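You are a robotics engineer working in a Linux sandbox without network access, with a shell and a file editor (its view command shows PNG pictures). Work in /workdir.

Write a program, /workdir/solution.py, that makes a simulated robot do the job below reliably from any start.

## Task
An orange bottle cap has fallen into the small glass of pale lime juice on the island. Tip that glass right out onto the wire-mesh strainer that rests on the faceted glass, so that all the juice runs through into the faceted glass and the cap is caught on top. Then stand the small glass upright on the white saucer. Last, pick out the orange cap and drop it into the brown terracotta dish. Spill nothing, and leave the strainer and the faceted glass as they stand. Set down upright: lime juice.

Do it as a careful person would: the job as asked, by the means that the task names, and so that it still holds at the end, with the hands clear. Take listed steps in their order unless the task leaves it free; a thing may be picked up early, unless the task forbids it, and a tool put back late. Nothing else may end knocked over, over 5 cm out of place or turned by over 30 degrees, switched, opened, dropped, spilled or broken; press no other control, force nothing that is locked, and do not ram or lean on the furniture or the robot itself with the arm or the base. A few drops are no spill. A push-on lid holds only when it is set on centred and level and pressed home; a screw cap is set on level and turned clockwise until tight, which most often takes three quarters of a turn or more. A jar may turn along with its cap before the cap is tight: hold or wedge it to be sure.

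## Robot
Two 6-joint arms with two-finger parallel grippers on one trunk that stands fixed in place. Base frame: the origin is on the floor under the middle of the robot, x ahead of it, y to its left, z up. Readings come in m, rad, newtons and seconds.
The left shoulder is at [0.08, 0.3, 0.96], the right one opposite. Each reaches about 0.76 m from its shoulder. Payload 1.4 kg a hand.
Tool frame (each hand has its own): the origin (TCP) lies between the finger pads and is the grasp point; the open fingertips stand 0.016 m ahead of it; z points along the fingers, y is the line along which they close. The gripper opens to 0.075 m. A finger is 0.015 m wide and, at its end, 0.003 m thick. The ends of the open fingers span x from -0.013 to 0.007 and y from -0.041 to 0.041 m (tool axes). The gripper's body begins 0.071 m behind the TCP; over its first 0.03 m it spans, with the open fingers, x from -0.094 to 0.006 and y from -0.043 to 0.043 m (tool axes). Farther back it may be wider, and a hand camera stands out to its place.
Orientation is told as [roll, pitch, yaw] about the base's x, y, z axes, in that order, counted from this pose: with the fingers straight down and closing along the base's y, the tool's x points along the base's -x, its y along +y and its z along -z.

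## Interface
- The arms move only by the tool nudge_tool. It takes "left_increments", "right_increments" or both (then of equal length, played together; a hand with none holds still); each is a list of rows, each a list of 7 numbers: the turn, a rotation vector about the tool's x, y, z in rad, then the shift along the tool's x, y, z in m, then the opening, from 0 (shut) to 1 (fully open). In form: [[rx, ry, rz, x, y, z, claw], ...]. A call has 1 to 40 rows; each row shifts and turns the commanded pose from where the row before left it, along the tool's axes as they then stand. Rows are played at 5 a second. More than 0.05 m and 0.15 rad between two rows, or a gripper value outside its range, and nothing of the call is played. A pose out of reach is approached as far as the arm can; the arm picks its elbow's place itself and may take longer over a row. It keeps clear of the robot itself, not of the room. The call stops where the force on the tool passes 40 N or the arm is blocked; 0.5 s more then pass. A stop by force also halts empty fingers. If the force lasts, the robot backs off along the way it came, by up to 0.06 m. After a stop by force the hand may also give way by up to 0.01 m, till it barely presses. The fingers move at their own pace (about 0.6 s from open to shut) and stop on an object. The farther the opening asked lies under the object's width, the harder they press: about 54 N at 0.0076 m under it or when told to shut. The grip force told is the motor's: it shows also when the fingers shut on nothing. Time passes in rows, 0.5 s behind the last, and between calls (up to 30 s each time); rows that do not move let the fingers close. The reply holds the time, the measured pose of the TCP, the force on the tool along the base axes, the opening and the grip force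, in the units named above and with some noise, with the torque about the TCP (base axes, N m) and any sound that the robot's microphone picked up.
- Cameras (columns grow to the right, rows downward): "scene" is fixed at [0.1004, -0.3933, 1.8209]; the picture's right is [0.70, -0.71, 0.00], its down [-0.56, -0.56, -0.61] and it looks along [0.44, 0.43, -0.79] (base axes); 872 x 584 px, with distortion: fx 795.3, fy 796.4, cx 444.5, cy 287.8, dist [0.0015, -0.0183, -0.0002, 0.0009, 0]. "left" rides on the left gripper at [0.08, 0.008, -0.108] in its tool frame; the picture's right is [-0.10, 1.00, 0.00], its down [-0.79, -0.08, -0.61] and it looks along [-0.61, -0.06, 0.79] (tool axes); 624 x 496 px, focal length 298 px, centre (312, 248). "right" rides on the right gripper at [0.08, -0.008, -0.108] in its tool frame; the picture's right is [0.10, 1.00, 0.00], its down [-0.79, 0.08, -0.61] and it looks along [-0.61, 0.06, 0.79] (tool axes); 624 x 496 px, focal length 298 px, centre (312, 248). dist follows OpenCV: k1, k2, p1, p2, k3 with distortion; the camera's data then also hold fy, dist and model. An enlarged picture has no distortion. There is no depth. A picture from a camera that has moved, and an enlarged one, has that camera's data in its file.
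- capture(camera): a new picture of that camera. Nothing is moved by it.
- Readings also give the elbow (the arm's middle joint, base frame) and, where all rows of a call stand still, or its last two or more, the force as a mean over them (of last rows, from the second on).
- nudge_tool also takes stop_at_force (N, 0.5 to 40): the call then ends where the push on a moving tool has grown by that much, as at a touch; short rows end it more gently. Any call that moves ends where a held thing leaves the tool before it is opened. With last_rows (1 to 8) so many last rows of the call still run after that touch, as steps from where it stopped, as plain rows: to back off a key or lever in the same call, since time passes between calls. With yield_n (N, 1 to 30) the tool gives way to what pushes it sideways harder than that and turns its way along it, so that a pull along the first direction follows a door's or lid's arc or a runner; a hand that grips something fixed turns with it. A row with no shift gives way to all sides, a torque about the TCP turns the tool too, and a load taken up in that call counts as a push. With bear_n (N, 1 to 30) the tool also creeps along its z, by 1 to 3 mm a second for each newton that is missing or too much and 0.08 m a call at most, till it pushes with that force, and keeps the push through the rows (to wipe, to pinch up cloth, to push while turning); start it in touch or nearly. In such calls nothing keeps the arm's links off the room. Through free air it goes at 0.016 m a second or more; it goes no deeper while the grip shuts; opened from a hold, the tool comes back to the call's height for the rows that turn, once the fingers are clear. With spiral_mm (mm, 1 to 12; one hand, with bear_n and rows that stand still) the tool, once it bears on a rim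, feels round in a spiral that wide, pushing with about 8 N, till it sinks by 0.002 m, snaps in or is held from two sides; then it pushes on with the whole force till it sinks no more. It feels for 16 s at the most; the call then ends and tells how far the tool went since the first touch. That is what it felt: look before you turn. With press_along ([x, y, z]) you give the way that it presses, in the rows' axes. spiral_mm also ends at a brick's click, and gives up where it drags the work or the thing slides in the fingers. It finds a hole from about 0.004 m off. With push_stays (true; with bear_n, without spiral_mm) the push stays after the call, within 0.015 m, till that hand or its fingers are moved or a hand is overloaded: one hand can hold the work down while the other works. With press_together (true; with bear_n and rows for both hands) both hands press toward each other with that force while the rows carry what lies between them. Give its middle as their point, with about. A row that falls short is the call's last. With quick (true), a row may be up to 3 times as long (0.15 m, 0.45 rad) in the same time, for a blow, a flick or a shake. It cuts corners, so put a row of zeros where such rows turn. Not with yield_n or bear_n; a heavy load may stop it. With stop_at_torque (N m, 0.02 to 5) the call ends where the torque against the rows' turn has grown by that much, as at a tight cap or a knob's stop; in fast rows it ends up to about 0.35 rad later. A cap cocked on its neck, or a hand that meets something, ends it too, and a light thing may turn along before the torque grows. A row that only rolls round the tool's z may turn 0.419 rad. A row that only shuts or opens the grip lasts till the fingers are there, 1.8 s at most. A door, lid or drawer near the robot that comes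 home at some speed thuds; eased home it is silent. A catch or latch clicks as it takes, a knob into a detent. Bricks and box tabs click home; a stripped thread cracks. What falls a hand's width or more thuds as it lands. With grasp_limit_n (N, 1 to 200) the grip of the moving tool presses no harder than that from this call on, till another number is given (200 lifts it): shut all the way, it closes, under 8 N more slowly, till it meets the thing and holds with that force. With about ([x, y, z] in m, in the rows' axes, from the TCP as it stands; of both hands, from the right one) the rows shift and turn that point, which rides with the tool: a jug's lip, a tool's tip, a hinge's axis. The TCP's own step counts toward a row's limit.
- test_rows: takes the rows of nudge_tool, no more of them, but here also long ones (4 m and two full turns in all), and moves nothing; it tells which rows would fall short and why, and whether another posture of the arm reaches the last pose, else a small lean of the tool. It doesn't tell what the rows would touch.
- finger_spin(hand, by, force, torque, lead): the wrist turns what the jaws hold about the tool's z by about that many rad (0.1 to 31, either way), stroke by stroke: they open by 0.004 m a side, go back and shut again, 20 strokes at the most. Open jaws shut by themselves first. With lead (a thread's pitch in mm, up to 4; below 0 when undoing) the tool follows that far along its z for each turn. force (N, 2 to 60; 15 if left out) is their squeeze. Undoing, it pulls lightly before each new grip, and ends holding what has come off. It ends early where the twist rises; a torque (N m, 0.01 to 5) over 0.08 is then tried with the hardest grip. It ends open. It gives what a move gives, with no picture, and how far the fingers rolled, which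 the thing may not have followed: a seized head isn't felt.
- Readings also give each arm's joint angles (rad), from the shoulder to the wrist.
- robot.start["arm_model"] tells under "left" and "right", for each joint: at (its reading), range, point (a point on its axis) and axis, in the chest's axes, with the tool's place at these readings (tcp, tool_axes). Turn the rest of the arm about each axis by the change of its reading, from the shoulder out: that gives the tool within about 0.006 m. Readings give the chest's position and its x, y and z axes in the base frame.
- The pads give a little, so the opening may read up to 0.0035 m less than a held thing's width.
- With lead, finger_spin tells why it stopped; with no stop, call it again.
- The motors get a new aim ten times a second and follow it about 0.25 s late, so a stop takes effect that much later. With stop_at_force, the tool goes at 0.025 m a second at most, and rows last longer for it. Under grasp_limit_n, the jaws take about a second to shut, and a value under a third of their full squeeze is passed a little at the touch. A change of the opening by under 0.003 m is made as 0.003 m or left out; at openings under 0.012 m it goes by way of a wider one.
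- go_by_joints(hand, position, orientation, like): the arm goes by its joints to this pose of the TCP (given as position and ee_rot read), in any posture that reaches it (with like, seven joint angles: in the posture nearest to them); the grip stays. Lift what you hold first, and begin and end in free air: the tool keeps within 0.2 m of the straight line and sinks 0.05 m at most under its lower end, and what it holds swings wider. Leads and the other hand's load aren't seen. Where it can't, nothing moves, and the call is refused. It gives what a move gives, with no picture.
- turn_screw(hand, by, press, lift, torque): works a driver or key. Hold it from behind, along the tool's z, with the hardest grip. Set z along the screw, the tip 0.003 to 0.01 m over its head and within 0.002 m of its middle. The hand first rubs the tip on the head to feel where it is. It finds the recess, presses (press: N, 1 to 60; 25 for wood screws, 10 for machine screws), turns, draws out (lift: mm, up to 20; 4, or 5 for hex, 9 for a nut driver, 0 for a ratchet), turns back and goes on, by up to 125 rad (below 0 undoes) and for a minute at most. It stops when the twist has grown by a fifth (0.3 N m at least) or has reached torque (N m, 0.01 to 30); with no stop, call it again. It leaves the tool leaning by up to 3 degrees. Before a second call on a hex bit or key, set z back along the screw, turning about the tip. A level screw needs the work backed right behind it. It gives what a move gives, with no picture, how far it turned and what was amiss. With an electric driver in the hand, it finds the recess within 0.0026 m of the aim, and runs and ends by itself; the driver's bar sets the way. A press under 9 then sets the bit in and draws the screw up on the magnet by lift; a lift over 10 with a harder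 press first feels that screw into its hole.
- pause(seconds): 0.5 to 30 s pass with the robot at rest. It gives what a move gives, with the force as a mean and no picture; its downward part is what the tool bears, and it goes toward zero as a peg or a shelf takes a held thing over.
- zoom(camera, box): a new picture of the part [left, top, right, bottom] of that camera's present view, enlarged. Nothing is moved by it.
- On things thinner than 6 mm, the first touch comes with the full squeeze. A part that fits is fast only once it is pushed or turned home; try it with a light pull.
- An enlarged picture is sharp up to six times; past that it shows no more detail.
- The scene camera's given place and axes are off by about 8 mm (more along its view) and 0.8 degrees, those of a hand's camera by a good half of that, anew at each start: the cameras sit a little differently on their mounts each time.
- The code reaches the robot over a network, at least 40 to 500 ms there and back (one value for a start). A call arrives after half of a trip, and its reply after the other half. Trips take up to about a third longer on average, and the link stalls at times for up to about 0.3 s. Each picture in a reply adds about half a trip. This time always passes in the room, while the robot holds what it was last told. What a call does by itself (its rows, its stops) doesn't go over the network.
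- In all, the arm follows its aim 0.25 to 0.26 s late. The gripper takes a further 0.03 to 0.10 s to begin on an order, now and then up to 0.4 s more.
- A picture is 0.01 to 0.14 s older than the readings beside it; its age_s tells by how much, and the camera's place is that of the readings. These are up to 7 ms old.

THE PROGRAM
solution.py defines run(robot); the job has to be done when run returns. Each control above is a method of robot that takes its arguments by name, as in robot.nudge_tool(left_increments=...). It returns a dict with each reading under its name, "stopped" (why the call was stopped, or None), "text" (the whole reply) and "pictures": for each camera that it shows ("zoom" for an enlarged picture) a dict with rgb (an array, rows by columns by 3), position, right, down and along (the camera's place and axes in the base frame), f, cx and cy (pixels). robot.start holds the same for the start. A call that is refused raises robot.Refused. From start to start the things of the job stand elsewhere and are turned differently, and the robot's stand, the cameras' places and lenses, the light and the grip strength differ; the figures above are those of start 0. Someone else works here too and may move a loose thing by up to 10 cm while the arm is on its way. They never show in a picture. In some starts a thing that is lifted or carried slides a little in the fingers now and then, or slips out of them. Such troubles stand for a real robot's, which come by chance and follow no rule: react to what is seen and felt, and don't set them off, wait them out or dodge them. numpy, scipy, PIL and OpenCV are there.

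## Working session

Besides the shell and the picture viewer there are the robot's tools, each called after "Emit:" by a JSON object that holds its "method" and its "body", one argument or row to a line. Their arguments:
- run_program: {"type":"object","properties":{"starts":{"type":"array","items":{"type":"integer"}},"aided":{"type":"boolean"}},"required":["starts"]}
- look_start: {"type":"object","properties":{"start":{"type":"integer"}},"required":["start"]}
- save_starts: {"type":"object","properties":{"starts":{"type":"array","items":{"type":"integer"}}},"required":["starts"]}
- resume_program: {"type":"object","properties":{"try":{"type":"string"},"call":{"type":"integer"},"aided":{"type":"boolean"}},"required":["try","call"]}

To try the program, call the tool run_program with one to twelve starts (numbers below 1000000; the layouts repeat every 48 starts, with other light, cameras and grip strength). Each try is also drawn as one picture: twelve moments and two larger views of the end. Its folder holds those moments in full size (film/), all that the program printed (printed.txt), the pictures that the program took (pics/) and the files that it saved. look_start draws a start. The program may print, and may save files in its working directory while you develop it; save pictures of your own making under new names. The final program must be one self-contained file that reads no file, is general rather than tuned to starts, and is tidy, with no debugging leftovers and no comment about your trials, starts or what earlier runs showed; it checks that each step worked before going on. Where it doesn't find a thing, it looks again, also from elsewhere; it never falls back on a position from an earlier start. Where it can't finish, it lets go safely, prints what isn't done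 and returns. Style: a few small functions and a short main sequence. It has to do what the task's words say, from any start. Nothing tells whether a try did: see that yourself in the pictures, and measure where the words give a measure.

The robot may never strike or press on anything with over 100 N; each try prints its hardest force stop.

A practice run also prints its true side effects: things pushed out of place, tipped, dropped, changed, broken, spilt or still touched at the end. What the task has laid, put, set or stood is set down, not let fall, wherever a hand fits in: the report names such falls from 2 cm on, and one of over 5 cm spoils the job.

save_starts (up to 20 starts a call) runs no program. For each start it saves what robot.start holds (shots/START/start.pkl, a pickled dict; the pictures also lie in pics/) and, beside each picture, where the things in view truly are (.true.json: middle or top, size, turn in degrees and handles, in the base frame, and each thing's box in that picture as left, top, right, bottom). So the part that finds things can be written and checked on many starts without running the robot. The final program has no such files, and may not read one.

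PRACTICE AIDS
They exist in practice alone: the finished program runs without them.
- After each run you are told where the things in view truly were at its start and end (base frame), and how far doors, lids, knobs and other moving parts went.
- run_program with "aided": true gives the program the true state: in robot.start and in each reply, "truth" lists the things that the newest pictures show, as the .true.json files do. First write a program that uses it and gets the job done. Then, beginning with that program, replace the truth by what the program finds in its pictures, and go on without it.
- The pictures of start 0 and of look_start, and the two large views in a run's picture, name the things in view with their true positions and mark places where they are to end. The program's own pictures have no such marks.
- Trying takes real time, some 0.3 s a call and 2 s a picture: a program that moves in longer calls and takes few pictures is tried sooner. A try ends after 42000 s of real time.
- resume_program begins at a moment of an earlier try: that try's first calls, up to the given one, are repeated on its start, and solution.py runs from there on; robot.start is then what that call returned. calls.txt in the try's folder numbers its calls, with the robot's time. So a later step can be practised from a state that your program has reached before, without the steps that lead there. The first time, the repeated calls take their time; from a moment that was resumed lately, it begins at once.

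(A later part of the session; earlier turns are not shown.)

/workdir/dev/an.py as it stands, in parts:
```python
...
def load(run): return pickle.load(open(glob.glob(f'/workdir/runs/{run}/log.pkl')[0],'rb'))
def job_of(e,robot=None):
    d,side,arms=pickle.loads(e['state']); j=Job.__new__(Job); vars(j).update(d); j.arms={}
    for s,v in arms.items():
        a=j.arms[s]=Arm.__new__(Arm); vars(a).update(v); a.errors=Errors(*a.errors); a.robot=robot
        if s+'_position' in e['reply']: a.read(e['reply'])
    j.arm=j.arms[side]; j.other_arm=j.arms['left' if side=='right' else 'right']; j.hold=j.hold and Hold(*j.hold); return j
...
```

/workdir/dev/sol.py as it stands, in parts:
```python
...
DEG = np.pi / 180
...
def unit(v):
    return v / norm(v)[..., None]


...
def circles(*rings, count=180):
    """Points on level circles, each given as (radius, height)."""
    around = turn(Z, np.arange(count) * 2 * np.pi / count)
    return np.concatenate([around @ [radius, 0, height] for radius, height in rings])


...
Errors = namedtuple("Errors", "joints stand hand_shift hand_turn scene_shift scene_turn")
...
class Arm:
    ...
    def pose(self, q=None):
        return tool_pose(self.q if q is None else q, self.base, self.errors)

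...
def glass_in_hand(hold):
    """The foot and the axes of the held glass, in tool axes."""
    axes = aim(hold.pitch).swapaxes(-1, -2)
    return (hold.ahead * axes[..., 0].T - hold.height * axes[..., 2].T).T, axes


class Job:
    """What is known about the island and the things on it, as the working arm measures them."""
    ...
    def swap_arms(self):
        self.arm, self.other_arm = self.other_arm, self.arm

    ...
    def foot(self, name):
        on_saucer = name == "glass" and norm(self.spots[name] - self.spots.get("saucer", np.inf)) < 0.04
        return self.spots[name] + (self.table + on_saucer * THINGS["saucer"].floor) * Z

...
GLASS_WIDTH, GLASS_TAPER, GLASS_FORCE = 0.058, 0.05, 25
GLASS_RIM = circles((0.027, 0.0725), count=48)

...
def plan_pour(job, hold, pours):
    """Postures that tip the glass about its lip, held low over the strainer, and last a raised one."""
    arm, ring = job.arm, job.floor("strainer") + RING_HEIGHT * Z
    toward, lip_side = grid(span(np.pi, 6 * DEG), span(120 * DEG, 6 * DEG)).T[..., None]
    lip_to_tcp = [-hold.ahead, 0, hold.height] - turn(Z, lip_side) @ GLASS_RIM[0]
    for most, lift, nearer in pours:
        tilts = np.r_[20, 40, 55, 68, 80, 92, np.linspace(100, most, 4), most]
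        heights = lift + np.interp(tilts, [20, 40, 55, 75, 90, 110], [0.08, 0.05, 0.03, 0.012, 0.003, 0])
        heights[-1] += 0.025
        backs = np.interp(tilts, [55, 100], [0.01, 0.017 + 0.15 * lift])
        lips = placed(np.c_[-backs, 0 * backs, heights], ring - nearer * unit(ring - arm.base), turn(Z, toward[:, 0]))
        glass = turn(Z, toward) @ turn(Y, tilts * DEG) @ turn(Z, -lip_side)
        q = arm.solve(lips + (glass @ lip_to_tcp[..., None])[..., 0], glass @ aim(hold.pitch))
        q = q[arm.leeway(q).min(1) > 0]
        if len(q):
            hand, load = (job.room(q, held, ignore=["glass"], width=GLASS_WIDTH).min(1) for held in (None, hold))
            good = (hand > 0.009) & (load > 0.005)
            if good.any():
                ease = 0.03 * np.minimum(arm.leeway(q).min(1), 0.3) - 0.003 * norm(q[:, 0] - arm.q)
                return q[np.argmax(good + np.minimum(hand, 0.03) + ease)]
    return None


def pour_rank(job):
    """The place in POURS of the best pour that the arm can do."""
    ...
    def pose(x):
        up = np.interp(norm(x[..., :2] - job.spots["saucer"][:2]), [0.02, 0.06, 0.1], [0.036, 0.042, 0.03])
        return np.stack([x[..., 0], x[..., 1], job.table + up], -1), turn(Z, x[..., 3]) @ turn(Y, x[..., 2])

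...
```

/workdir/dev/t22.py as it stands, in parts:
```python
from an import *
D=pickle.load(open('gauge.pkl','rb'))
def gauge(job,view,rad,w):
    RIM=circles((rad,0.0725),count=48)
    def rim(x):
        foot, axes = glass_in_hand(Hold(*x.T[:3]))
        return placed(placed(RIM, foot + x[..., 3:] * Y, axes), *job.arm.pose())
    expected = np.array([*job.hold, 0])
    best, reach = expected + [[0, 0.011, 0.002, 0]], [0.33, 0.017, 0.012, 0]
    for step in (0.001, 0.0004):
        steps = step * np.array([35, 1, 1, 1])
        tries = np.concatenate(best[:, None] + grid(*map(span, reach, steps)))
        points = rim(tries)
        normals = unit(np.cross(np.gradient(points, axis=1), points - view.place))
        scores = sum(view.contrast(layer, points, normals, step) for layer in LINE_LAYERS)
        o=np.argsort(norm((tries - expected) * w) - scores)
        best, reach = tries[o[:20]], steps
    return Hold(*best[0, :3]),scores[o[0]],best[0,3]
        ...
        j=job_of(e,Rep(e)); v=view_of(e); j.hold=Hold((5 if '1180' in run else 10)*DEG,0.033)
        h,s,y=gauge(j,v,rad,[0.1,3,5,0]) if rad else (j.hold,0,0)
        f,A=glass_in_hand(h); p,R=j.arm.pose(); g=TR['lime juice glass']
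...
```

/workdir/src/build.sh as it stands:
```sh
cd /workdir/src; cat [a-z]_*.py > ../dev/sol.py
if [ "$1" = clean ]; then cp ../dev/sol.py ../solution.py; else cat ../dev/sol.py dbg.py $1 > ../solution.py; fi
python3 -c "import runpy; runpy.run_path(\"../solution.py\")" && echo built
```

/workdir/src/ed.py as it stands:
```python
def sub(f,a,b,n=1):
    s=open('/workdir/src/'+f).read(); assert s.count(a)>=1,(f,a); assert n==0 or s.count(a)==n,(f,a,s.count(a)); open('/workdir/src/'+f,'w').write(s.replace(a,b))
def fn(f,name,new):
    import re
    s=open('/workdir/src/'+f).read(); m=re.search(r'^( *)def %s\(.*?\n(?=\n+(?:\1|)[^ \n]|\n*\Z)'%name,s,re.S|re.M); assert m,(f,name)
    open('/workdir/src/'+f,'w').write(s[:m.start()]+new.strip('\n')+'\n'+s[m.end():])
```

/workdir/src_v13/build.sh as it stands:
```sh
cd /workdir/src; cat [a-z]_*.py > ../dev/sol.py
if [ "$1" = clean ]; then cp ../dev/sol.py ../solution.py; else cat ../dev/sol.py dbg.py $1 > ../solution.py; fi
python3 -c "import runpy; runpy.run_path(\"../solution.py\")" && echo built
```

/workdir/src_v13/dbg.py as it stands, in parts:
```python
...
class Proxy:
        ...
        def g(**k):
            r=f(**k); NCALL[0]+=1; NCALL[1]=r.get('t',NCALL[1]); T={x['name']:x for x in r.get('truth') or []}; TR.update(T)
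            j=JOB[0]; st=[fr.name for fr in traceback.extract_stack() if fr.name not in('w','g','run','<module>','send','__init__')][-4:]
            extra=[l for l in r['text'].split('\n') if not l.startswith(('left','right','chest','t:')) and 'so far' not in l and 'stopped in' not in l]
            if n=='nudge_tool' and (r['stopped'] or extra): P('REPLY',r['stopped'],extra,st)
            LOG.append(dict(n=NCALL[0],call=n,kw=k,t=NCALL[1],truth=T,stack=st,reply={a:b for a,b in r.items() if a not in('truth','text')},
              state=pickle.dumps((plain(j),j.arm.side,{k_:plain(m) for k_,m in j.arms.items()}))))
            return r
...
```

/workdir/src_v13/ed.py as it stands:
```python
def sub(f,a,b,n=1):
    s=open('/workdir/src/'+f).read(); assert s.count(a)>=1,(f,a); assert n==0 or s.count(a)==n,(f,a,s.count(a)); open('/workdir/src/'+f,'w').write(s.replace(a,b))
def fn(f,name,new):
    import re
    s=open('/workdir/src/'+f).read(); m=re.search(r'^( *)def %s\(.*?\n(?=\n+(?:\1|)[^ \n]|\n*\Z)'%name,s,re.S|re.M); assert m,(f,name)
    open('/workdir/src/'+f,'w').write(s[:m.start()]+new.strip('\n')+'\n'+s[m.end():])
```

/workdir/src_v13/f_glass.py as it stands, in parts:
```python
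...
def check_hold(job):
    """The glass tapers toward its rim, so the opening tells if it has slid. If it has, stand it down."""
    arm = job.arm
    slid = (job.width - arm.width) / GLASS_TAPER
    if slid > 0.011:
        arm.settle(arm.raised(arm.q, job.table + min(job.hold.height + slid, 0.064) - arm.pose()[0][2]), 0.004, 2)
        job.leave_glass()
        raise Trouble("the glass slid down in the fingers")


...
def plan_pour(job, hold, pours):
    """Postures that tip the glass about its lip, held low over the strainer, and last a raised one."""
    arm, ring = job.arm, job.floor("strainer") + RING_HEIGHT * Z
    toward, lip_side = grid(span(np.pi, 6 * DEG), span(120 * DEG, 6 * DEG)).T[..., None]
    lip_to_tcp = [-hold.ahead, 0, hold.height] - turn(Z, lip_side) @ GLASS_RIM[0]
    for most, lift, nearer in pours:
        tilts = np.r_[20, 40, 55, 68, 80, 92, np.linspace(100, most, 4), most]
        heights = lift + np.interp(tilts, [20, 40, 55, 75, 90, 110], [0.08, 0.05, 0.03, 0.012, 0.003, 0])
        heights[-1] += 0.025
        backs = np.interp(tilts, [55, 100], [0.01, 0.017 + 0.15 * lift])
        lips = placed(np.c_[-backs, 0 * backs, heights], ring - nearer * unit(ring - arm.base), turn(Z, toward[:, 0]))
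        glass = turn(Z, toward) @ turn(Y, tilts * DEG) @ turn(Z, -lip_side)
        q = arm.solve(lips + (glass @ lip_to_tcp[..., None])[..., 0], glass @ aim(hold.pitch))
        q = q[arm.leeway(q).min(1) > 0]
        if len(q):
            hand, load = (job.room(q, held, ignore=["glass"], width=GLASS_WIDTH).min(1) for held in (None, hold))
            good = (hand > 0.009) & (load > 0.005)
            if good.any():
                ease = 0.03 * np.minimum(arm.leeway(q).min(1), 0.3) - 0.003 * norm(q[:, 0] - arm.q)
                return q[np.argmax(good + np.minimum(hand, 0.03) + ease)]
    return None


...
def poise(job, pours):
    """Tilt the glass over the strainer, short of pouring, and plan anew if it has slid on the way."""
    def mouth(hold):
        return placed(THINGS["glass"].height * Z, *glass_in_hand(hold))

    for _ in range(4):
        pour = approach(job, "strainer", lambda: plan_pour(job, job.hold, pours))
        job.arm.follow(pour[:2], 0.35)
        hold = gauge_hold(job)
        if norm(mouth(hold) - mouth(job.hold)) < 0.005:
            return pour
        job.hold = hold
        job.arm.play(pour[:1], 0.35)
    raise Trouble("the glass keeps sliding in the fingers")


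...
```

```bash
cd /workdir/dev; sed -i 's/for step in (0.001, 0.0004):/for step in STEPS_:/; s/^D=pickle/import os; STEPS_=eval(os.environ["S"]); W=eval(os.environ["W"])\nD=pickle/; s/gauge(j,v,rad,\[0.1,3,5,0\])/gauge(j,v,rad,W)/' t22.py
(S="(0.001,0.0005,0.0005,0.0003)" W="[0.1,3,5,0]" python3 t22.py 0.0265 0.0262 > a.txt &  S="(0.001,0.0005,0.0005,0.0003)" W="[0.3,3,5,0]" python3 t22.py 0.0265 0.0262 > b.txt; wait); cat a.txt b.txt; python3 an.py 090_start1181 46 160 | grep "err" | cut -c1-90 | awk 'NR%2'
```

```text
0.0265 mean [-1.7 -0.4  0.  58.   8.8  4.8] std [2.4 2.3 0.6]
[[-3 -3 -3  1  0  0  0 -5 -5  2 -5 -1 -2  3 -2 -4 -4 -3  1 -3]
 [ 2  2  2 -1  1 -1  1 -1 -1 -7  0 -3 -1 -5  0  1  2  2 -2  0]
 [56 56 49 69 62 67 53 56 51 58 55 72 70 52 50 45 65 64 40 68]
 [ 2  3  4  4  2  3  3  2  2 12  4  3  3  5  3  5  5  4 23  3]]
0.0262 mean [-1.1 -1.   0.  58.   8.5  4.8] std [2.4 2.2 0.6]
[[-1 -1 -2  5  1  2  1 -4 -4  3 -4  0 -1 -4 -1 -4 -2 -1 -1 -2]
 [ 1  1  1 -4  1 -3  0 -2 -2 -8  0 -4 -2  1 -1  1  1  1 -1 -1]
 [56 57 49 70 62 67 53 56 52 58 56 72 70 52 51 45 65 64 38 68]
 [ 1  2  3  8  2  5  3  2  0 14  5  4  2  5  2  5  4  4 21  3]]
0.0265 mean [-1.5 -0.6  0.  58.   8.9  4.8] std [2.5 2.3 0.6]
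[[-2 -2 -3  1  3  0  0 -5 -5  2 -5 -1 -2  3 -2 -4 -4 -3  1 -3]
 [ 2  1  2 -1 -1 -1  1 -1 -1 -7  0 -3 -1 -5  0  1  2  2 -2  0]
 [56 56 49 69 63 67 53 56 51 58 55 72 70 52 50 45 65 64 40 68]
 [ 2  3  3  4  4  3  3  2  2 12  4  3  3  6  3  5  5  4 23  3]]
0.0262 mean [-0.2 -1.7  0.  58.   8.8  5.1] std [2.6 2.4 0.6]
[[-1 -1 -2  5  1  2  1 -4 -4  3 -4  0 -1  5 -1 -2 -2 -1  3 -2]
 [ 1  0  1 -4  1 -3  0 -2 -2 -8  0 -4 -2 -7 -1  0  1  1 -3 -1]
 [56 57 49 70 62 67 53 56 51 58 56 72 70 53 50 45 65 64 40 68]
 [ 2  2  2  8  2  5  3  2  0 14  5  4  2  8  2  3  4  4 25  3]]
49 87s take_g/play w57.7 G [ -24 -349   43] tilt 3 err [ 0  0 -1] 0 cap [ -24 -349   25] 3
51 95s travel/play w57.5 G [  -3 -135   90] tilt 3 err [ 1 -1 -6] 2 cap [  -3 -135   72] 3
53 104s travel/play w57.5 G [-37  33 154] tilt 17 err [-1  2 -6] -2 cap [-37  34 136] 17
57 108s follow/play w57.5 G [-43  42 137] tilt 38 err [-3  3 -6] -2
61 113s attemp/recove w57.5 G [-35  31 146] tilt 18 err [ 4  0 -1] 2
63 124s travel/play w57.5 G [ -23 -346  123] tilt 2 err [3 0 1] -5
65 126s settle/play w57.5 G [ -17 -347   53] tilt 2 err [3 1 2] -5
68 130s travel/play w57.5 G [ -27 -348   57] tilt 5 err [3 1 1] 5
70 133s follow/play w57.5 G [ -18 -347   38] tilt 5 err [4 1 2] 5
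72 134s settle/play w57.5 G [ -18 -348   37] tilt 5 err [4 0 1] 5
94 165s settle/play w57.7 G [ -27 -350   51] tilt 1 err [ 1 -1 -2] 0
96 179s travel/play w57.7 G [-37  31 158] tilt 19 err [ 0  1 -3] 0
100 183s follow/play w57.7 G [-42  40 139] tilt 39 err [-1  2 -4] -1
104 188s attemp/recove w57.7 G [-32  32 151] tilt 20 err [8 0 1] 2
106 199s travel/play w57.7 G [ -31 -346  128] tilt 1 err [ 7 -1  5] -3
109 204s travel/play w57.7 G [ -20 -353   61] tilt 5 err [7 0 5] 5
111 206s settle/play w57.7 G [ -15 -353   39] tilt 5 err [ 8 -1  5] 5
130 235s settle/play w57.5 G [ -25 -355   53] tilt 0 err [ 1 -1 -2] 0
132 244s settle/play w57.5 G [   1 -116   49] tilt 2 err [ 1 -1 -8] 2
134 252s settle/play w57.5 G [-37  33 150] tilt 18 err [-2  2 -9] -2
140 258s poise/play w57.5 G [-33  34 144] tilt 19 err [ 3  1 -2] 0
142 261s settle/play w57.5 G [-35  35 168] tilt 20 err [ 1  2 -1] 0
146 266s follow/play w57.5 G [-36  39 146] tilt 39 err [ 2  0 -1] -1
150 273s follow/play w57.5 G [-36  40 135] tilt 68 err [ 3  0 -4] 0
152 278s follow/play w57.5 G [-35  37 137] tilt 92 err [ 2 -1 -4] 0
154 283s follow/play w57.5 G [-31  33 144] tilt 106 err [ 2  0 -4] -1
156 288s follow/play w57.5 G [-25  25 148] tilt 120 err [ 2  0 -4] 0
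158 293s tip_ou/play w57.5 G [-26  24 170] tilt 120 err [ 2  0 -5] 0
160 309s travel/play w57.5 G [ -14 -327  158] tilt 6 err [ 3  2 -1] 3
```

```bash
cd /workdir/dev; cat > t23.py <<'EOF'
from an import *
for f in sorted(glob.glob(f'../runs/{sys.argv[1]}*/log.pkl')):
    run=f.split('/')[2]; L=load(run); TR={}; o=[]
    for i,e in enumerate(L):
        TR.update(e['truth'])
        if 'tip_out' in e['stack'][-3:] and 'travel' not in e['stack'] and 'poise' not in e['stack']:
            j=job_of(e); f,A=glass_in_hand(j.hold); p,R=j.arm.pose(); g=e['truth'].get('lime juice glass')
            if not g or g['tilt']<60: continue
            F=np.array(TR['faceted glass']['centre'])-0.045*Z; d=unit((R@A[:,2])*[1,1,0]); t=g['tilt']*DEG
            ax=d*np.sin(t)+Z*np.cos(t); lip=g['centre']+0.036*ax+0.027*(d*np.cos(t)-Z*np.sin(t))-F
            s='%d:(%d,%d,%d)'%(g['tilt'],lip@d*1e3,lip@np.cross(Z,d)*1e3,lip[2]*1e3)
            c=e['truth'].get('bottle cap')
            if c: s+='c%d'%((np.array(c['centre'])-g['centre'])@ax*1e3+36)
            o.append(s)
    print(run[-4:],*o[:-1])
EOF
python3 t23.py 090; python3 - <<'EOF'
import pickle
D=pickle.load(open('/workdir/dev/gauge.pkl','rb'))
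for k in ('faceted glass','tea strainer','bottle cap'): print(D[0][2][k])
EOF
```

```text
{'name': 'faceted glass', 'centre': [0.544, 0.212, 0.975], 'size': [0.084, 0.082, 0.09], 'yaw': -4.0, 'tilt': 0, 'foot_top_z': [0.93, 1.02]}
{'name': 'tea strainer', 'centre': [0.523, 0.256, 1.021], 'size': [0.184, 0.065, 0.047], 'yaw': -64.0, 'tilt': 14, 'foot_top_z': [0.976, 1.066], 'handles': [[0.505, 0.293, 1.022]]}
{'name': 'bottle cap', 'centre': [0.546, 0.275, 1.06], 'size': [0.032, 0.031, 0.024], 'yaw': -140.0, 'tilt': 29, 'foot_top_z': [1.039, 1.081]}Traceback (most recent call last):
  File "/workdir/dev/t23.py", line 7, in <module>
    j=job_of(e); f,A=glass_in_hand(j.hold); p,R=j.arm.pose(); g=e['truth'].get('lime juice glass')
                     ~~~~~~~~~~~~~^^^^^^^^
  File "/workdir/dev/sol.py", line 399, in glass_in_hand
    axes = aim(hold.pitch).swapaxes(-1, -2)
               ^^^^^^^^^^
AttributeError: 'NoneType' object has no attribute 'pitch'
```

```bash
cd /workdir/dev; sed -i "s/j=job_of(e); f,A/j=job_of(e)\n            if not j.hold: continue\n            f,A/" t23.py; python3 t23.py 090
```

```text
1175 68:(-13,-2,123)c19 79:(-15,-1,116)c24 92:(-19,0,106)c24 100:(-19,0,108)c23 110:(-18,0,109)c94 120:(-18,0,106)c97 130:(-19,0,107)c101 130:(-19,0,107)c101
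1176 66:(-16,3,123) 78:(-18,2,116) 90:(-20,2,111) 98:(-21,0,110) 105:(-22,2,108) 112:(-21,3,103) 118:(-21,2,104) 118:(-21,2,104)
1177 67:(-13,-2,120) 79:(-16,-2,112) 92:(-17,-1,106) 100:(-19,-1,104) 110:(-18,0,99) 119:(-19,-1,102) 130:(-21,0,104) 130:(-21,0,104)
1178 68:(-10,1,124) 80:(-12,0,113) 92:(-14,-1,111) 100:(-15,-1,107) 110:(-17,1,99) 120:(-17,0,103) 130:(-17,-2,104) 130:(-17,-2,104)
1179 68:(-9,2,123) 80:(-11,0,114) 93:(-13,0,111) 100:(-14,0,105) 110:(-12,-1,103) 120:(-14,1,102) 130:(-14,1,102) 130:(-14,1,102)
1180 67:(-11,9,131)c21 80:(-13,6,117)c20 91:(-16,6,116)c22 100:(-17,4,112)c24 107:(-18,7,114)c97 113:(-16,7,111)c97 120:(-18,7,105)c99 120:(-18,7,105)c99
1181 68:(-10,0,123) 79:(-12,-2,117) 92:(-15,-1,108) 100:(-17,-1,105) 106:(-18,0,108) 113:(-19,-1,102) 120:(-17,-1,106) 120:(-17,-1,106)
1182 68:(-14,3,117) 80:(-14,2,109) 92:(-18,4,100) 100:(-20,4,100) 110:(-19,4,98) 120:(-20,4,99) 130:(-23,3,100) 130:(-23,3,100)
1183
1184 67:(-11,0,123) 79:(-13,-3,109) 91:(-14,-3,105) 99:(-18,-2,100) 109:(-17,-4,100) 119:(-16,-3,102) 129:(-18,-3,100) 129:(-18,-3,100)
1185 64:(-18,2,121) 76:(-18,3,116) 88:(-20,1,109) 96:(-22,2,111) 106:(-20,2,110) 116:(-20,0,103) 126:(-17,2,107) 126:(-17,2,107)
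1186 68:(-12,0,123)c20 80:(-13,-2,113)c21 92:(-16,0,107)c21 100:(-17,-1,104)c26 110:(-15,-4,103)c93 120:(-16,-3,102)c97 130:(-16,-2,100)c97 130:(-16,-2,99)c97
```

```bash
cd /workdir/src; cp ../dev/sol.py ../dev/sol_old.py; PYTHONPATH=. python3 - <<'EOF'
from ed import *
sub('f_glass.py','circles((0.027, 0.0725), count=48)','circles((0.0265, 0.0725), count=48)')
sub('f_glass.py','for step in (0.001, 0.0004):','for step in (0.001, 0.0005, 0.0005, 0.0003):')
sub('f_glass.py','np.interp(tilts, [55, 100], [0.01, 0.017 + 0.15 * lift])','np.interp(tilts, [80, 100], [0.009, 0.017 + 0.15 * lift])')
EOF
sh build.sh; cd ../dev; cat > t24.py <<'EOF'
import pickle,sys,numpy as np, sol, sol_old
seen=pickle.load(open('layouts.pkl','rb')); part=int(sys.argv[1])
class R: pass
for k in sorted(seen)[part::2]:
    run,d,errs,reply=seen[k]; out=[]
    for S in (sol_old,sol):
        r=R(); r.start=reply; j=S.Job(r); vars(j).update({a:(dict(b) if a=='spots' else b) for a,b in d.items()})
        for a in (j.arm,j.other_arm): a.errors=S.Errors(*errs[a.side])
        o=[]
        for _ in range(2):
            o.append(S.pour_rank(j)); j.swap_arms()
        out.append(o)
    print(k,out[0],'' if out[0]==out[1] else '-> %s'%out[1],end='; ',flush=True)
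EOF
(python3 t24.py 0 > a.txt & python3 t24.py 1 > b.txt; wait); cat a.txt b.txt
```

```text
built
0 [0, 10] ; 2 [0, 0] ; 4 [0, 0] -> [3, 0]; 6 [0, 10] ; 8 [0, 10] -> [2, 10]; 10 [0, 10] ; 12 [0, 0] -> [3, 0]; 14 [0, 0] ; 16 [0, 10] ; 18 [0, 10] ; 20 [0, 10] ; 22 [0, 0] ; 24 [2, 10] -> [3, 10]; 26 [0, 0] ; 29 [0, 10] -> [3, 10]; 35 [0, 0] -> [0, 3]; 37 [0, 0] ; 39 [0, 10] ; 43 [3, 3] ; 45 [0, 0] ; 47 [0, 0] -> [0, 3]; 1 [0, 10] ; 3 [0, 10] ; 5 [0, 0] ; 7 [0, 10] ; 9 [0, 10] ; 11 [0, 10] ; 13 [0, 0] ; 15 [0, 10] ; 17 [0, 10] ; 19 [2, 0] -> [3, 0]; 21 [0, 0] ; 23 [3, 0] ; 25 [0, 0] ; 28 [6, 0] -> [7, 3]; 33 [0, 10] ; 36 [0, 0] ; 38 [6, 0] ; 40 [0, 0] -> [3, 0]; 44 [0, 3] -> [3, 3]; 46 [0, 10] ; 
```

```bash
cd /workdir/src; PYTHONPATH=. python3 - <<'EOF'
from ed import *
sub('f_glass.py','[0.08, 0.05, 0.03, 0.012, 0.003, 0]','[0.08, 0.05, 0.03, 0.014, 0.005, 0]')
EOF
sh build.sh; cd ../dev; (python3 t24.py 0 > a.txt & python3 t24.py 1 > b.txt; wait); cat a.txt b.txt | tr ';' '\n' | grep -- '->' | tr '\n' ';'
```

```text
built
 19 [2, 0] -> [3, 0]; 28 [6, 0] -> [7, 0];
```

```bash
cd /workdir/dev; cat > t25.py <<'EOF'
from an import *
for f in sorted(glob.glob(f'../runs/{sys.argv[1]}*/log.pkl')):
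    run=f.split('/')[2]; L=load(run); TR={}; o=[]; last=None
    for i,e in enumerate(L):
        TR.update(e['truth']); j=job_of(e); g=e['truth'].get('lime juice glass')
        if 'take_glass' in e['stack'] and e['stack'][-1]=='grip': o.append('[%.1f %dN]'%(j.arm.width*1e3,j.arm.squeeze)); last=None
        if j.hold and not j.emptied and g and e['call']=='nudge_tool' and g['tilt']<25:
            if i+1<len(L): j.arm.slack=job_of(L[i+1]).arm.slack
            f,A=glass_in_hand(j.hold); p,R=j.arm.pose(); F=np.array(TR['faceted glass']['centre'])-0.045*Z
            c=p+R@(f+0.036*A[:,2])-j.foot('strainer'); s='%.1f/%d'%((j.width-j.arm.width)*1e3,round((c-g['centre']+F)[2]*1e3))
            if s!=last: o.append(s)
            last=s
    print(run[-4:],*o)
EOF
python3 t25.py 090
```

```text
1175 [57.5 25N] [57.8 26N] 0.3/1 0.3/2 0.3/-1
1176 [59.0 24N] [59.0 24N] 0.0/-1 0.3/-1 0.3/0 0.3/-2 0.3/-1 0.3/5
1177 [58.0 23N] [58.0 24N] 0.0/2 0.0/1 0.0/-1 0.0/-2
1178 [58.7 22N] [58.7 21N] 0.0/0 0.0/-1 0.0/0 0.0/-3 0.0/-2
1179 [57.9 25N] [57.9 25N] 0.0/0 0.0/-1 0.0/0 0.0/1 0.0/0 0.0/-1 0.0/0
1180 [58.9 21N] [58.9 21N] 0.0/0 0.0/-1 0.0/-2
1181 [57.7 26N] [57.7 25N] 0.0/1 0.2/6 0.2/5 0.2/6 0.2/1 0.2/-1 0.2/-2 0.2/-1 0.2/-2 0.2/-1 [57.7 25N] [57.7 25N] 0.0/3 0.0/2 0.0/3 0.0/-1 0.0/-5 0.0/-6 0.0/-5 [57.5 25N] [57.5 25N] 0.0/3 0.0/2 0.0/8 0.0/9 0.0/2 0.0/3 0.0/1 0.0/2
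1182 [58.2 25N] [58.2 25N] 0.0/3 0.0/2 0.0/1 0.0/2 0.0/4
1183 [58.8 20N] [58.8 20N] 0.4/12 0.4/13
1184 [57.8 21N] [57.8 21N] 0.0/1 0.0/0 0.0/-1 0.0/4 0.0/3 0.0/4 0.0/6 0.0/5 0.0/3 0.0/4 0.0/3 0.0/-1 0.0/2 0.0/3 0.0/2
1185 [58.2 24N] [58.2 24N] 0.0/1 0.0/-2 0.0/5 0.0/4 0.0/3
1186 [57.8 23N] [57.8 23N] 0.0/0 0.0/1 0.3/6 0.3/7 0.3/6 0.3/8 0.3/7 0.3/8 0.3/7 0.8/14 0.8/2 0.8/1 0.8/0 0.8/1 0.8/2 0.8/1 [58.5 22N] [58.5 22N] 0.0/0 0.0/-1 0.0/0 0.0/-2 0.0/-1 0.0/0 0.0/-2 0.0/-1
```

```bash
cd /workdir/src; PYTHONPATH=. python3 - <<'EOF'
from ed import *
sub('f_glass.py','if slid > 0.011:','if slid > 0.007:')
sub('f_glass.py','mouth(job.hold)) < 0.005:','mouth(job.hold)) < 0.006:')
EOF
sh build.sh clean; cp -r ../src ../src_v14; cat g_cap.py h_fallen.py; awk 'length>120' ../solution.py; python3 -m pyflakes ../solution.py 2>&1 | head; grep -n "truth\|open(\|pickle" ../solution.py
```

```text
built
# ------------------------------------------------------------------ the cap

CAP_RADIUS, CAP_LENGTH, CAP_FORCE = 0.0155, 0.0235, 10
CAP_LEAST = 0.012  # fingers that shut further than this do not hold the cap
CAP_RIMS = circles((CAP_RADIUS, -CAP_LENGTH / 2), (CAP_RADIUS, CAP_LENGTH / 2), count=24)
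Cap = namedtuple("Cap", "middle axis")
Pinch = namedtuple("Pinch", "margin q width held")


def cap_near(view, point):
    """Roughly where a close-up of a point shows the cap, or None."""
    if view.shows(point):
        view = view.zoom(point, 0.06)
        if (patch := view.orange_patch(point, 0.04)) is not None:
            return view.level(view.ray(patch.mean(0)), point[2])
    return None


def spot_cap(job, first):
    """Roughly where the cap lies: in the thing named, in the strainer or the dish, or on the island."""
    likely = [job.floor(name) + CAP_RADIUS * Z for name in dict.fromkeys([first, "strainer", "dish"])]
    low = job.foot("strainer") + CAP_RADIUS * Z
    for view in look_around(job, likely[:1]):
        patch = view.orange_patch(low, 0.55)
        stray = [] if patch is None else [view.level(view.ray(patch.mean(0)), low[2])]
        for point in likely + [point for point in stray if norm(point - list(BASES.values())).min() < 0.72]:
            if (place := cap_near(view, point)) is not None:
                return place
    raise Trouble("the cap is nowhere to be seen")


def cap_outline(view, guess, window):
    """The corners of the cap's orange outside, and of its dark inside as seen through a round window."""
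    patch = view.orange_patch(guess, 0.035)
    if patch is None:
        return None
    blue = cv2.GaussianBlur(view.data["rgb"][..., 2], (0, 0), 0.0004 * view.scale(guess))
    inside = cv2.fillConvexPoly(0 * blue, view.pixels(window + circles((0.029, 0))).astype(np.int32), 1)
    mask = cv2.fillConvexPoly(inside * (blue < 0.55 * np.percentile(blue[inside > 0], 70)), patch, 1)
    brush = cv2.getStructuringElement(cv2.MORPH_ELLIPSE, (2 * int(0.002 * view.scale(guess)) + 1,) * 2)
    parts = cv2.connectedComponents(cv2.fillConvexPoly(cv2.morphologyEx(mask, cv2.MORPH_OPEN, brush), patch, 1))[1]
    return cv2.convexHull(np.argwhere(parts.T == parts.T[tuple(patch[0])]))[:, 0]


def fit_cap(job, views, guess):
    """The cap's middle and axis, fitted to its outlines, of which the strainer's ring may hide parts."""
    ring, sides = job.floor("strainer") + RING_HEIGHT * Z, circles((1, 0), count=32)[:, :2].T
    caught = guess[2] > job.table + 0.05
    outlines = []
    for view in views:
        if (patch := cap_outline(view, guess, ring if caught else guess)) is not None:
            crossings = np.array([view.level(view.ray(pixel), ring[2]) for pixel in patch[(patch @ sides).argmax(0)]])
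            outlines.append((view, (patch @ sides).max(0), caught & (norm(crossings - ring) > 0.0275)))
    if not outlines:
        raise Trouble("the cap is not in plain view")

    def worth(x):
        rims = placed(CAP_RIMS, x[:, :3], aim(x[:, 3], x[:, 4]))
        cost = abs(rims[..., 2].min(1) - (job.floor("strainer")[2] if caught else job.table)) / 0.005
        for view, seen, hidden in outlines:
            gaps = ((view.pixels(rims) @ sides).max(1) - seen) / view.scale(guess)
            cost += (np.log1p(abs(gaps) / 0.0005) * np.where(gaps < 0, 2, ~hidden)).mean(1)
        return -cost - np.minimum(abs(np.sin(2 * x[:, 3])) / 2, 0.15)

    fits = [optimise(worth, [*guess, pitch, yaw], [0.003, 0.003, 0.002, 0.1, 0.6 + pitch])
            for pitch, yaw in [(0, 0), (0, 1.6), (0.7, 0), (0.7, 3.1), (1.57, 0)]]
    x = max(fits, key=lambda fit: fit[0])[1]
    return Cap(x[:3], aim(*x[3:])[:, 2])


def measure_cap(job):
    guess = spot_cap(job, "strainer")
    return fit_cap(job, close_ups(job, guess, 0.06), guess)


def hand_pose(job, point, x):
    """Joints, position and axes for parameters: offset from a point, pitch, yaw aside, roll."""
    position = point + x[..., :3]
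    axes = aim(x[..., 3], bearing(point - job.arm.base) + x[..., 4]) @ turn(Z, x[..., 5])
    return job.arm.solve(position, axes), position, axes


def plan_pinch(job, cap):
    """The pinch on the cap with the widest margin: beside it, around the fingers and in depth."""
    def judge(x):
        q, position, axes = hand_pose(job, cap.middle, x)
        held = np.einsum("...i,...ij->...j", cap.middle - position, axes)
        skew = np.arccos(np.minimum(abs(axes[..., 1] @ cap.axis), 1))
        beside = np.clip(x[..., 6], 0.003, 0.008)
        half = CAP_LENGTH / 2 * np.cos(skew) + CAP_RADIUS * np.sin(skew) + abs(held[..., 1]) + beside
        short = beyond(np.maximum(held[..., 0] - 0.006, held @ [-0.78, 0, 0.62] - 0.014), held[..., 2] - 0.015)
        bite = np.interp(skew / DEG, [0, 25, 50], [0.009, 0.007, 0.004]) - short
        tips = placed(np.multiply.outer(half, [Y, -Y]) + 0.015 * Z, position, axes)
        margin = np.min([beside, 0.045 - 2 * half, bite, held[..., 2], job.room(q, width=2 * half) + 0.0015,
                         job.distance(tips - 0.007 * Z).min(-1) - 0.001], 0)
        leeway = job.arm.leeway(q)
        unsteady = 0.015 * np.maximum(0.2 - leeway, 0) + 0.1 * np.maximum(-leeway, 0)
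        askew = 0.003 * np.sin(2 * skew) + 0.02 * axes[..., 2, 1]**2
        return Pinch(margin - unsteady - askew, q, 2 * half, Cap(held * [1, 0, 1], cap.axis @ axes))

    spread = [0.006, 0.006, 0.006, 0.4, 0.5, 0.8, 0.002]
    return judge(optimise(lambda x: judge(x).margin, [0, 0, 0.012, 0.8, 0, 0, 0.004], spread)[1])


def plan_release(job, floor, held, axis=None):
    """Postures above and low over a floor, for letting go of the cap within 2 cm of its middle
    and, if an axis is given, turned as nearly as possible to lie along it."""
    def worth(x, weight):
        q, position, axes = hand_pose(job, floor, x)
        offset, slant = position + axes @ held.middle - floor, axes[..., 2, 1]
        faults = [0.006 - job.room(q, cap=held, width=0.042), -0.1 * job.arm.leeway(q),
                  norm(offset[..., :2]) - 0.02, 0.05 * (abs(slant) - 0.6)]
        cost = offset[..., 2] + 0.5 * norm(offset[..., :2]) + 0.02 * slant**2 + 20 * np.maximum(faults, 0).sum(0)
        return -cost if axis is None else weight * (axes @ held.axis @ axis)**2 - cost

    best = optimise(lambda x: worth(x, 0.04), [0, 0, 0.05, 0.6, 0, 0], [0.015, 0.015, 0.015, 0.4, 0.3, 0.5])[1]
    q = hand_pose(job, floor, best)[0]
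    return [job.arm.raised(q, 0.07), q] if worth(best, 0) > -0.068 else None


def crosswise(job, arm):
    """The cap as an arm can best pinch it on the strainer: lying across the arm."""
    middle = job.floor("strainer") + CAP_RADIUS * Z
    return Cap(middle, unit(np.cross(middle - arm.base, Z)))


def cap_worth(job, cap):
    """The margin of the arm's pinch. An arm that is short of the dish can only hand the cap over."""
    pinch = plan_pinch(job, cap)
    if plan_release(job, job.floor("dish"), pinch.held):
        return min(pinch.margin, 0.004)
    job.swap_arms()
    second = plan_pinch(job, crosswise(job, job.arm))
    job.swap_arms()
    return min(pinch.margin, max(second.margin, 0.002), 0.004) - 0.0025


def line_up(job, cap, q):
    """A posture moved sideways by as much as the cap, seen from just above it, lies off its expected outline."""
    def cover(shift):
        hull = cv2.convexHull(view.pixels(rims + shift * axes[:, 1]).astype(np.int32))
        return (cv2.fillConvexPoly(0 * orange, hull, 1) & orange).sum() / cv2.contourArea(hull) - 4 * abs(shift)

    view, (position, axes) = View(job.arm, job.arm.side).zoom(cap.middle, 0.05), job.arm.pose(q)
    orange = (view.layers["orange"] > 0.3).astype(np.uint8)
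    rims = placed(CAP_RIMS, cap.middle, aim(np.arctan2(-cap.axis[2], norm(cap.axis[:2])), bearing(cap.axis)))
    return job.arm.solve(position + max(span(0.008, 0.0004), key=cover) * axes[:, 1], axes)


def take_cap(job):
    arm, cap = job.arm, measure_cap(job)
    choose_arm(job, lambda: cap_worth(job, cap), 0.0007 * (1 - job.misses))
    if job.arm is not arm:
        arm, cap = job.arm, measure_cap(job)
    pinch = plan_pinch(job, cap)
    if pinch.margin < -0.008:
        raise Trouble("the cap is out of reach")
    above = arm.raised(pinch.q, 0.065)
    travel(job, above)
    arm.grip(pinch.width)
    goal = line_up(job, cap, pinch.q)
    hover = arm.raised(goal, 0.025)
    arm.follow([above, hover], 0.4)
    arm.settle(hover, 0.001)
    arm.lower(hover, arm.raised(goal, -0.001 * job.misses))
    arm.grip(0, CAP_FORCE)
    if arm.width > CAP_LEAST:
        arm.play([hover], 0.2)
    if not CAP_LEAST < arm.width < 0.04:
        raise Trouble("the fingers missed the cap")
    job.cap, job.pickup = pinch.held, [above, arm.raised(goal, 0.005)]
    arm.play([above], 0.3)


def release_cap(job, way):
    arm = job.arm
    if arm.width < CAP_LEAST:
        raise Trouble("the cap is no longer in the fingers")
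    arm.follow([way[0], arm.raised(way[1], 0.008)], 0.4)
    arm.settle(way[1], 0.003, 3)
    arm.grip(max(arm.width + 0.008, 0.042))
    job.cap = None
    arm.play(way[:1], 0.4)
    arm.grip(OPEN)
    withdraw(job)


def hand_over(job):
    """Leave the cap for the other arm: lying across it on the strainer, or else upright on the island."""
    across = crosswise(job, job.other_arm)
    goals = [(place, Z) for place in free_places(job, job.other_arm.base)]
    if abs(job.arm.pose(job.pickup[-1])[1][2] @ job.cap.axis) < 0.9 and norm(across.middle - job.other_arm.base) < 0.72:
        goals.insert(0, (job.floor("strainer"), across.axis))
    for floor, axis in goals:
        if way := plan_release(job, floor, job.cap, axis):
            travel(job, way[0])
            return release_cap(job, way)
    raise Trouble("there is no place to hand the cap over")


def move_cap(job):
    def to_dish():
        return plan_release(job, job.floor("dish"), job.cap)

    for _ in range(4):
        if not job.cap:
            if norm(spot_cap(job, "dish") - job.floor("dish")) < 0.04:
                return
            take_cap(job)
        if to_dish():
            release_cap(job, approach(job, "dish", to_dish))
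        else:
            hand_over(job)
        survey(job)
    raise Trouble("the cap is not in the dish")


# ------------------------------------------------------------------ a fallen glass

BELLY = 0.031  # the height at which the glass is widest
GLASS_SIDE = np.array([(np.interp(z, [0, BELLY, 0.0725], [0.023, 0.029, 0.027]), 0, z)
                       for z in np.linspace(0, 0.072, 13)])
GLASS_LINES = np.vstack([GLASS_SIDE, GLASS_RIM, GLASS_SIDE[::-1] * [-1, 1, 1], circles((-0.021, 0.006), count=24)])


def spot_fallen(job):
    """Roughly where the glass has come to rest: where the scene shows new detail, or else where it fell."""
    withdraw(job)
    view, fell = View(job.arm, "scene"), job.foot("glass") + BELLY * Z
    before, now = (abs(cv2.GaussianBlur(image, (0, 0), 0.8) - cv2.GaussianBlur(image, (0, 0), 2))
                   for image in (job.scene.layers["light"], view.layers["light"]))
    news = cv2.GaussianBlur(np.clip(now - 2 * cv2.dilate(before, None), 0, 0.3), (0, 0), 0.02 * view.scale(fell))
    cv2.circle(news, view.pixels(job.floor("strainer")).astype(int), int(0.06 * view.scale(fell)), 0, cv2.FILLED)
    places = job.spots["glass"] + grid(span(0.25, 0.004), span(0.25, 0.004), [job.table + 0.05])
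    news = cv2.remap(news, view.pixels(places)[None], None, cv2.INTER_LINEAR)[0]
    return places[news.argmax()] if news.max() > 0.02 else fell


def fit_glass(job, views, guess):
    """The middle of the glass's belly and its axes, fitted to the lines of its rim, sides and foot."""
    def pose(x):
        up = np.interp(norm(x[..., :2] - job.spots["saucer"][:2]), [0.02, 0.06, 0.1], [0.036, 0.042, 0.03])
        return np.stack([x[..., 0], x[..., 1], job.table + up], -1), turn(Z, x[..., 3]) @ turn(Y, x[..., 2])

    def worth(x):
        middle, axes = pose(x)
        axis, scores = axes[..., 2], []
        for view, grain in zip(views, grains):
            side = unit(np.cross(axis, middle - view.place))
            lines = placed(GLASS_LINES - BELLY * Z, middle, np.stack([side, np.cross(axis, side), axis], -1))
            pixels = view.pixels(lines)
            seen, steps = cv2.remap(grain, pixels, None, cv2.INTER_LINEAR), np.gradient(pixels, axis=1)
            along = seen[..., 0] * np.cos(2 * bearing(steps)) + seen[..., 1] * np.sin(2 * bearing(steps))
            scores.append(np.average(along, 1, np.clip(norm(steps), 0.1, 0.006 * view.scale(guess))))
        return np.mean(scores, 0)

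    grains = [view.grain(guess, 0.002) for view in views]
    groups = (grid(*(guess[:2, None] + span(0.054, 0.003)), [tilt], [toward])
              for tilt, toward in [(0, 0), *grid([18 * DEG], BEARINGS[::60]), *grid([85 * DEG], BEARINGS[::20])])
    starts = np.array([group[worth(group).argmax()] for group in groups])
    starts = [optimise(worth, x, [0.003, 0.003, 0.1, 0.1])[1] for x in starts[np.argsort(-worth(starts))[:10]]]
    grains = [view.grain(guess, 0.0006) for view in views]
    return pose(max((optimise(worth, x, [0.002, 0.002, 0.05, 0.05]) for x in starts), key=lambda fit: fit[0])[1])


def way_down(arm, q):
    """Postures down to a given one with the glass midway between the fingers, and last a lifted one."""
    goal, closing = arm.pose(q)[0], arm.pose(q)[1][:, 1]
    position, axes = arm.pose(np.array([arm.raised(q, 0.08), arm.raised(q, 0.04)]))
    return [*arm.solve(position - np.outer((position - goal) @ closing, closing), axes), q, arm.raised(q, 0.03)]


def plan_rescue(job, middle, glass):
    """A deep hold across the fallen glass, as like the usual one as may be, and the way to it."""
    tries = grid(span(np.pi, 3 * DEG), BELLY + np.r_[-20:30:8] / 1000, [-0.006, 0, 0.006], span(np.pi, 6 * DEG))
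    pitch, height, ahead, spin = tries.T
    axes = glass @ aim(pitch, spin)
    offset = np.c_[-ahead * np.cos(spin), -ahead * np.sin(spin), height - BELLY] @ glass.T
    q = job.arm.solve(middle + offset, axes)
    cost = abs(pitch - HOLDS[0].pitch) + abs(axes[:, 2, 1]) + 200 * norm(offset + 0.005 * Z)
    reached = np.flatnonzero(job.arm.leeway(q) > 0)
    if not len(reached) or (room := job.room(q[reached], ignore=["glass"])).max() < 0:
        raise Trouble("the fallen glass is out of reach")
    best = reached[np.argmax(np.minimum(room, 0.007) - 0.001 * cost[reached])]
    return Hold(*tries[best, :3]), way_down(job.arm, q[best])


def plan_righting(job):
    """The way to leave the held glass so nearly upright that it stands or, failing that,
    lying near the arm with its mouth turned away, where it can be taken better."""
    arm, (foot, held) = job.arm, glass_in_hand(job.hold)
    toward, spin = grid(span(np.pi, 10 * DEG), span(np.pi, 6 * DEG)).T
    for tilt in np.array([0, 8, 16, 24, 78]) * DEG:
        axes = turn(Z, toward) @ turn(Y, tilt) @ turn(Z, spin) @ held.T
        for place in free_places(job, arm.base) - 0.02 * job.edge[1]:
            q = arm.solve(place + GLASS_SIDE[0, 0] * np.sin(tilt) * Z - axes @ foot, axes)
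            order = np.argsort(-np.cos(toward - bearing(place - arm.base)) + 0.1 * abs(axes[:, 2, 1]))
            q = q[order][arm.leeway(q[order]) > 0]
            if len(q):
                for posture in q[(job.room(q) > 0.006) & (job.room(q, job.hold) > -0.003)]:
                    return way_down(arm, posture)
    return job.pickup


def right_glass(job):
    """See how the glass has come to rest, and stand it up if it leans or lies."""
    for _ in range(4):
        if not job.hold:
            guess = spot_fallen(job)
            middle, axes = fit_glass(job, close_ups(job, guess, 0.1), guess)
            job.spots["glass"], job.loose = middle * [1, 1, 0], axes[2, 2] < np.cos(10 * DEG)
            if not job.loose:
                return
            hold, way = plan_rescue(job, middle, axes)
            travel(job, way[0])
            take_glass(job, hold, way)
        way = plan_righting(job)
        travel(job, way[-1])
        set_down(job, way)
    raise Trouble("the glass will not stand up")
python3.13: No module named pyflakes
```

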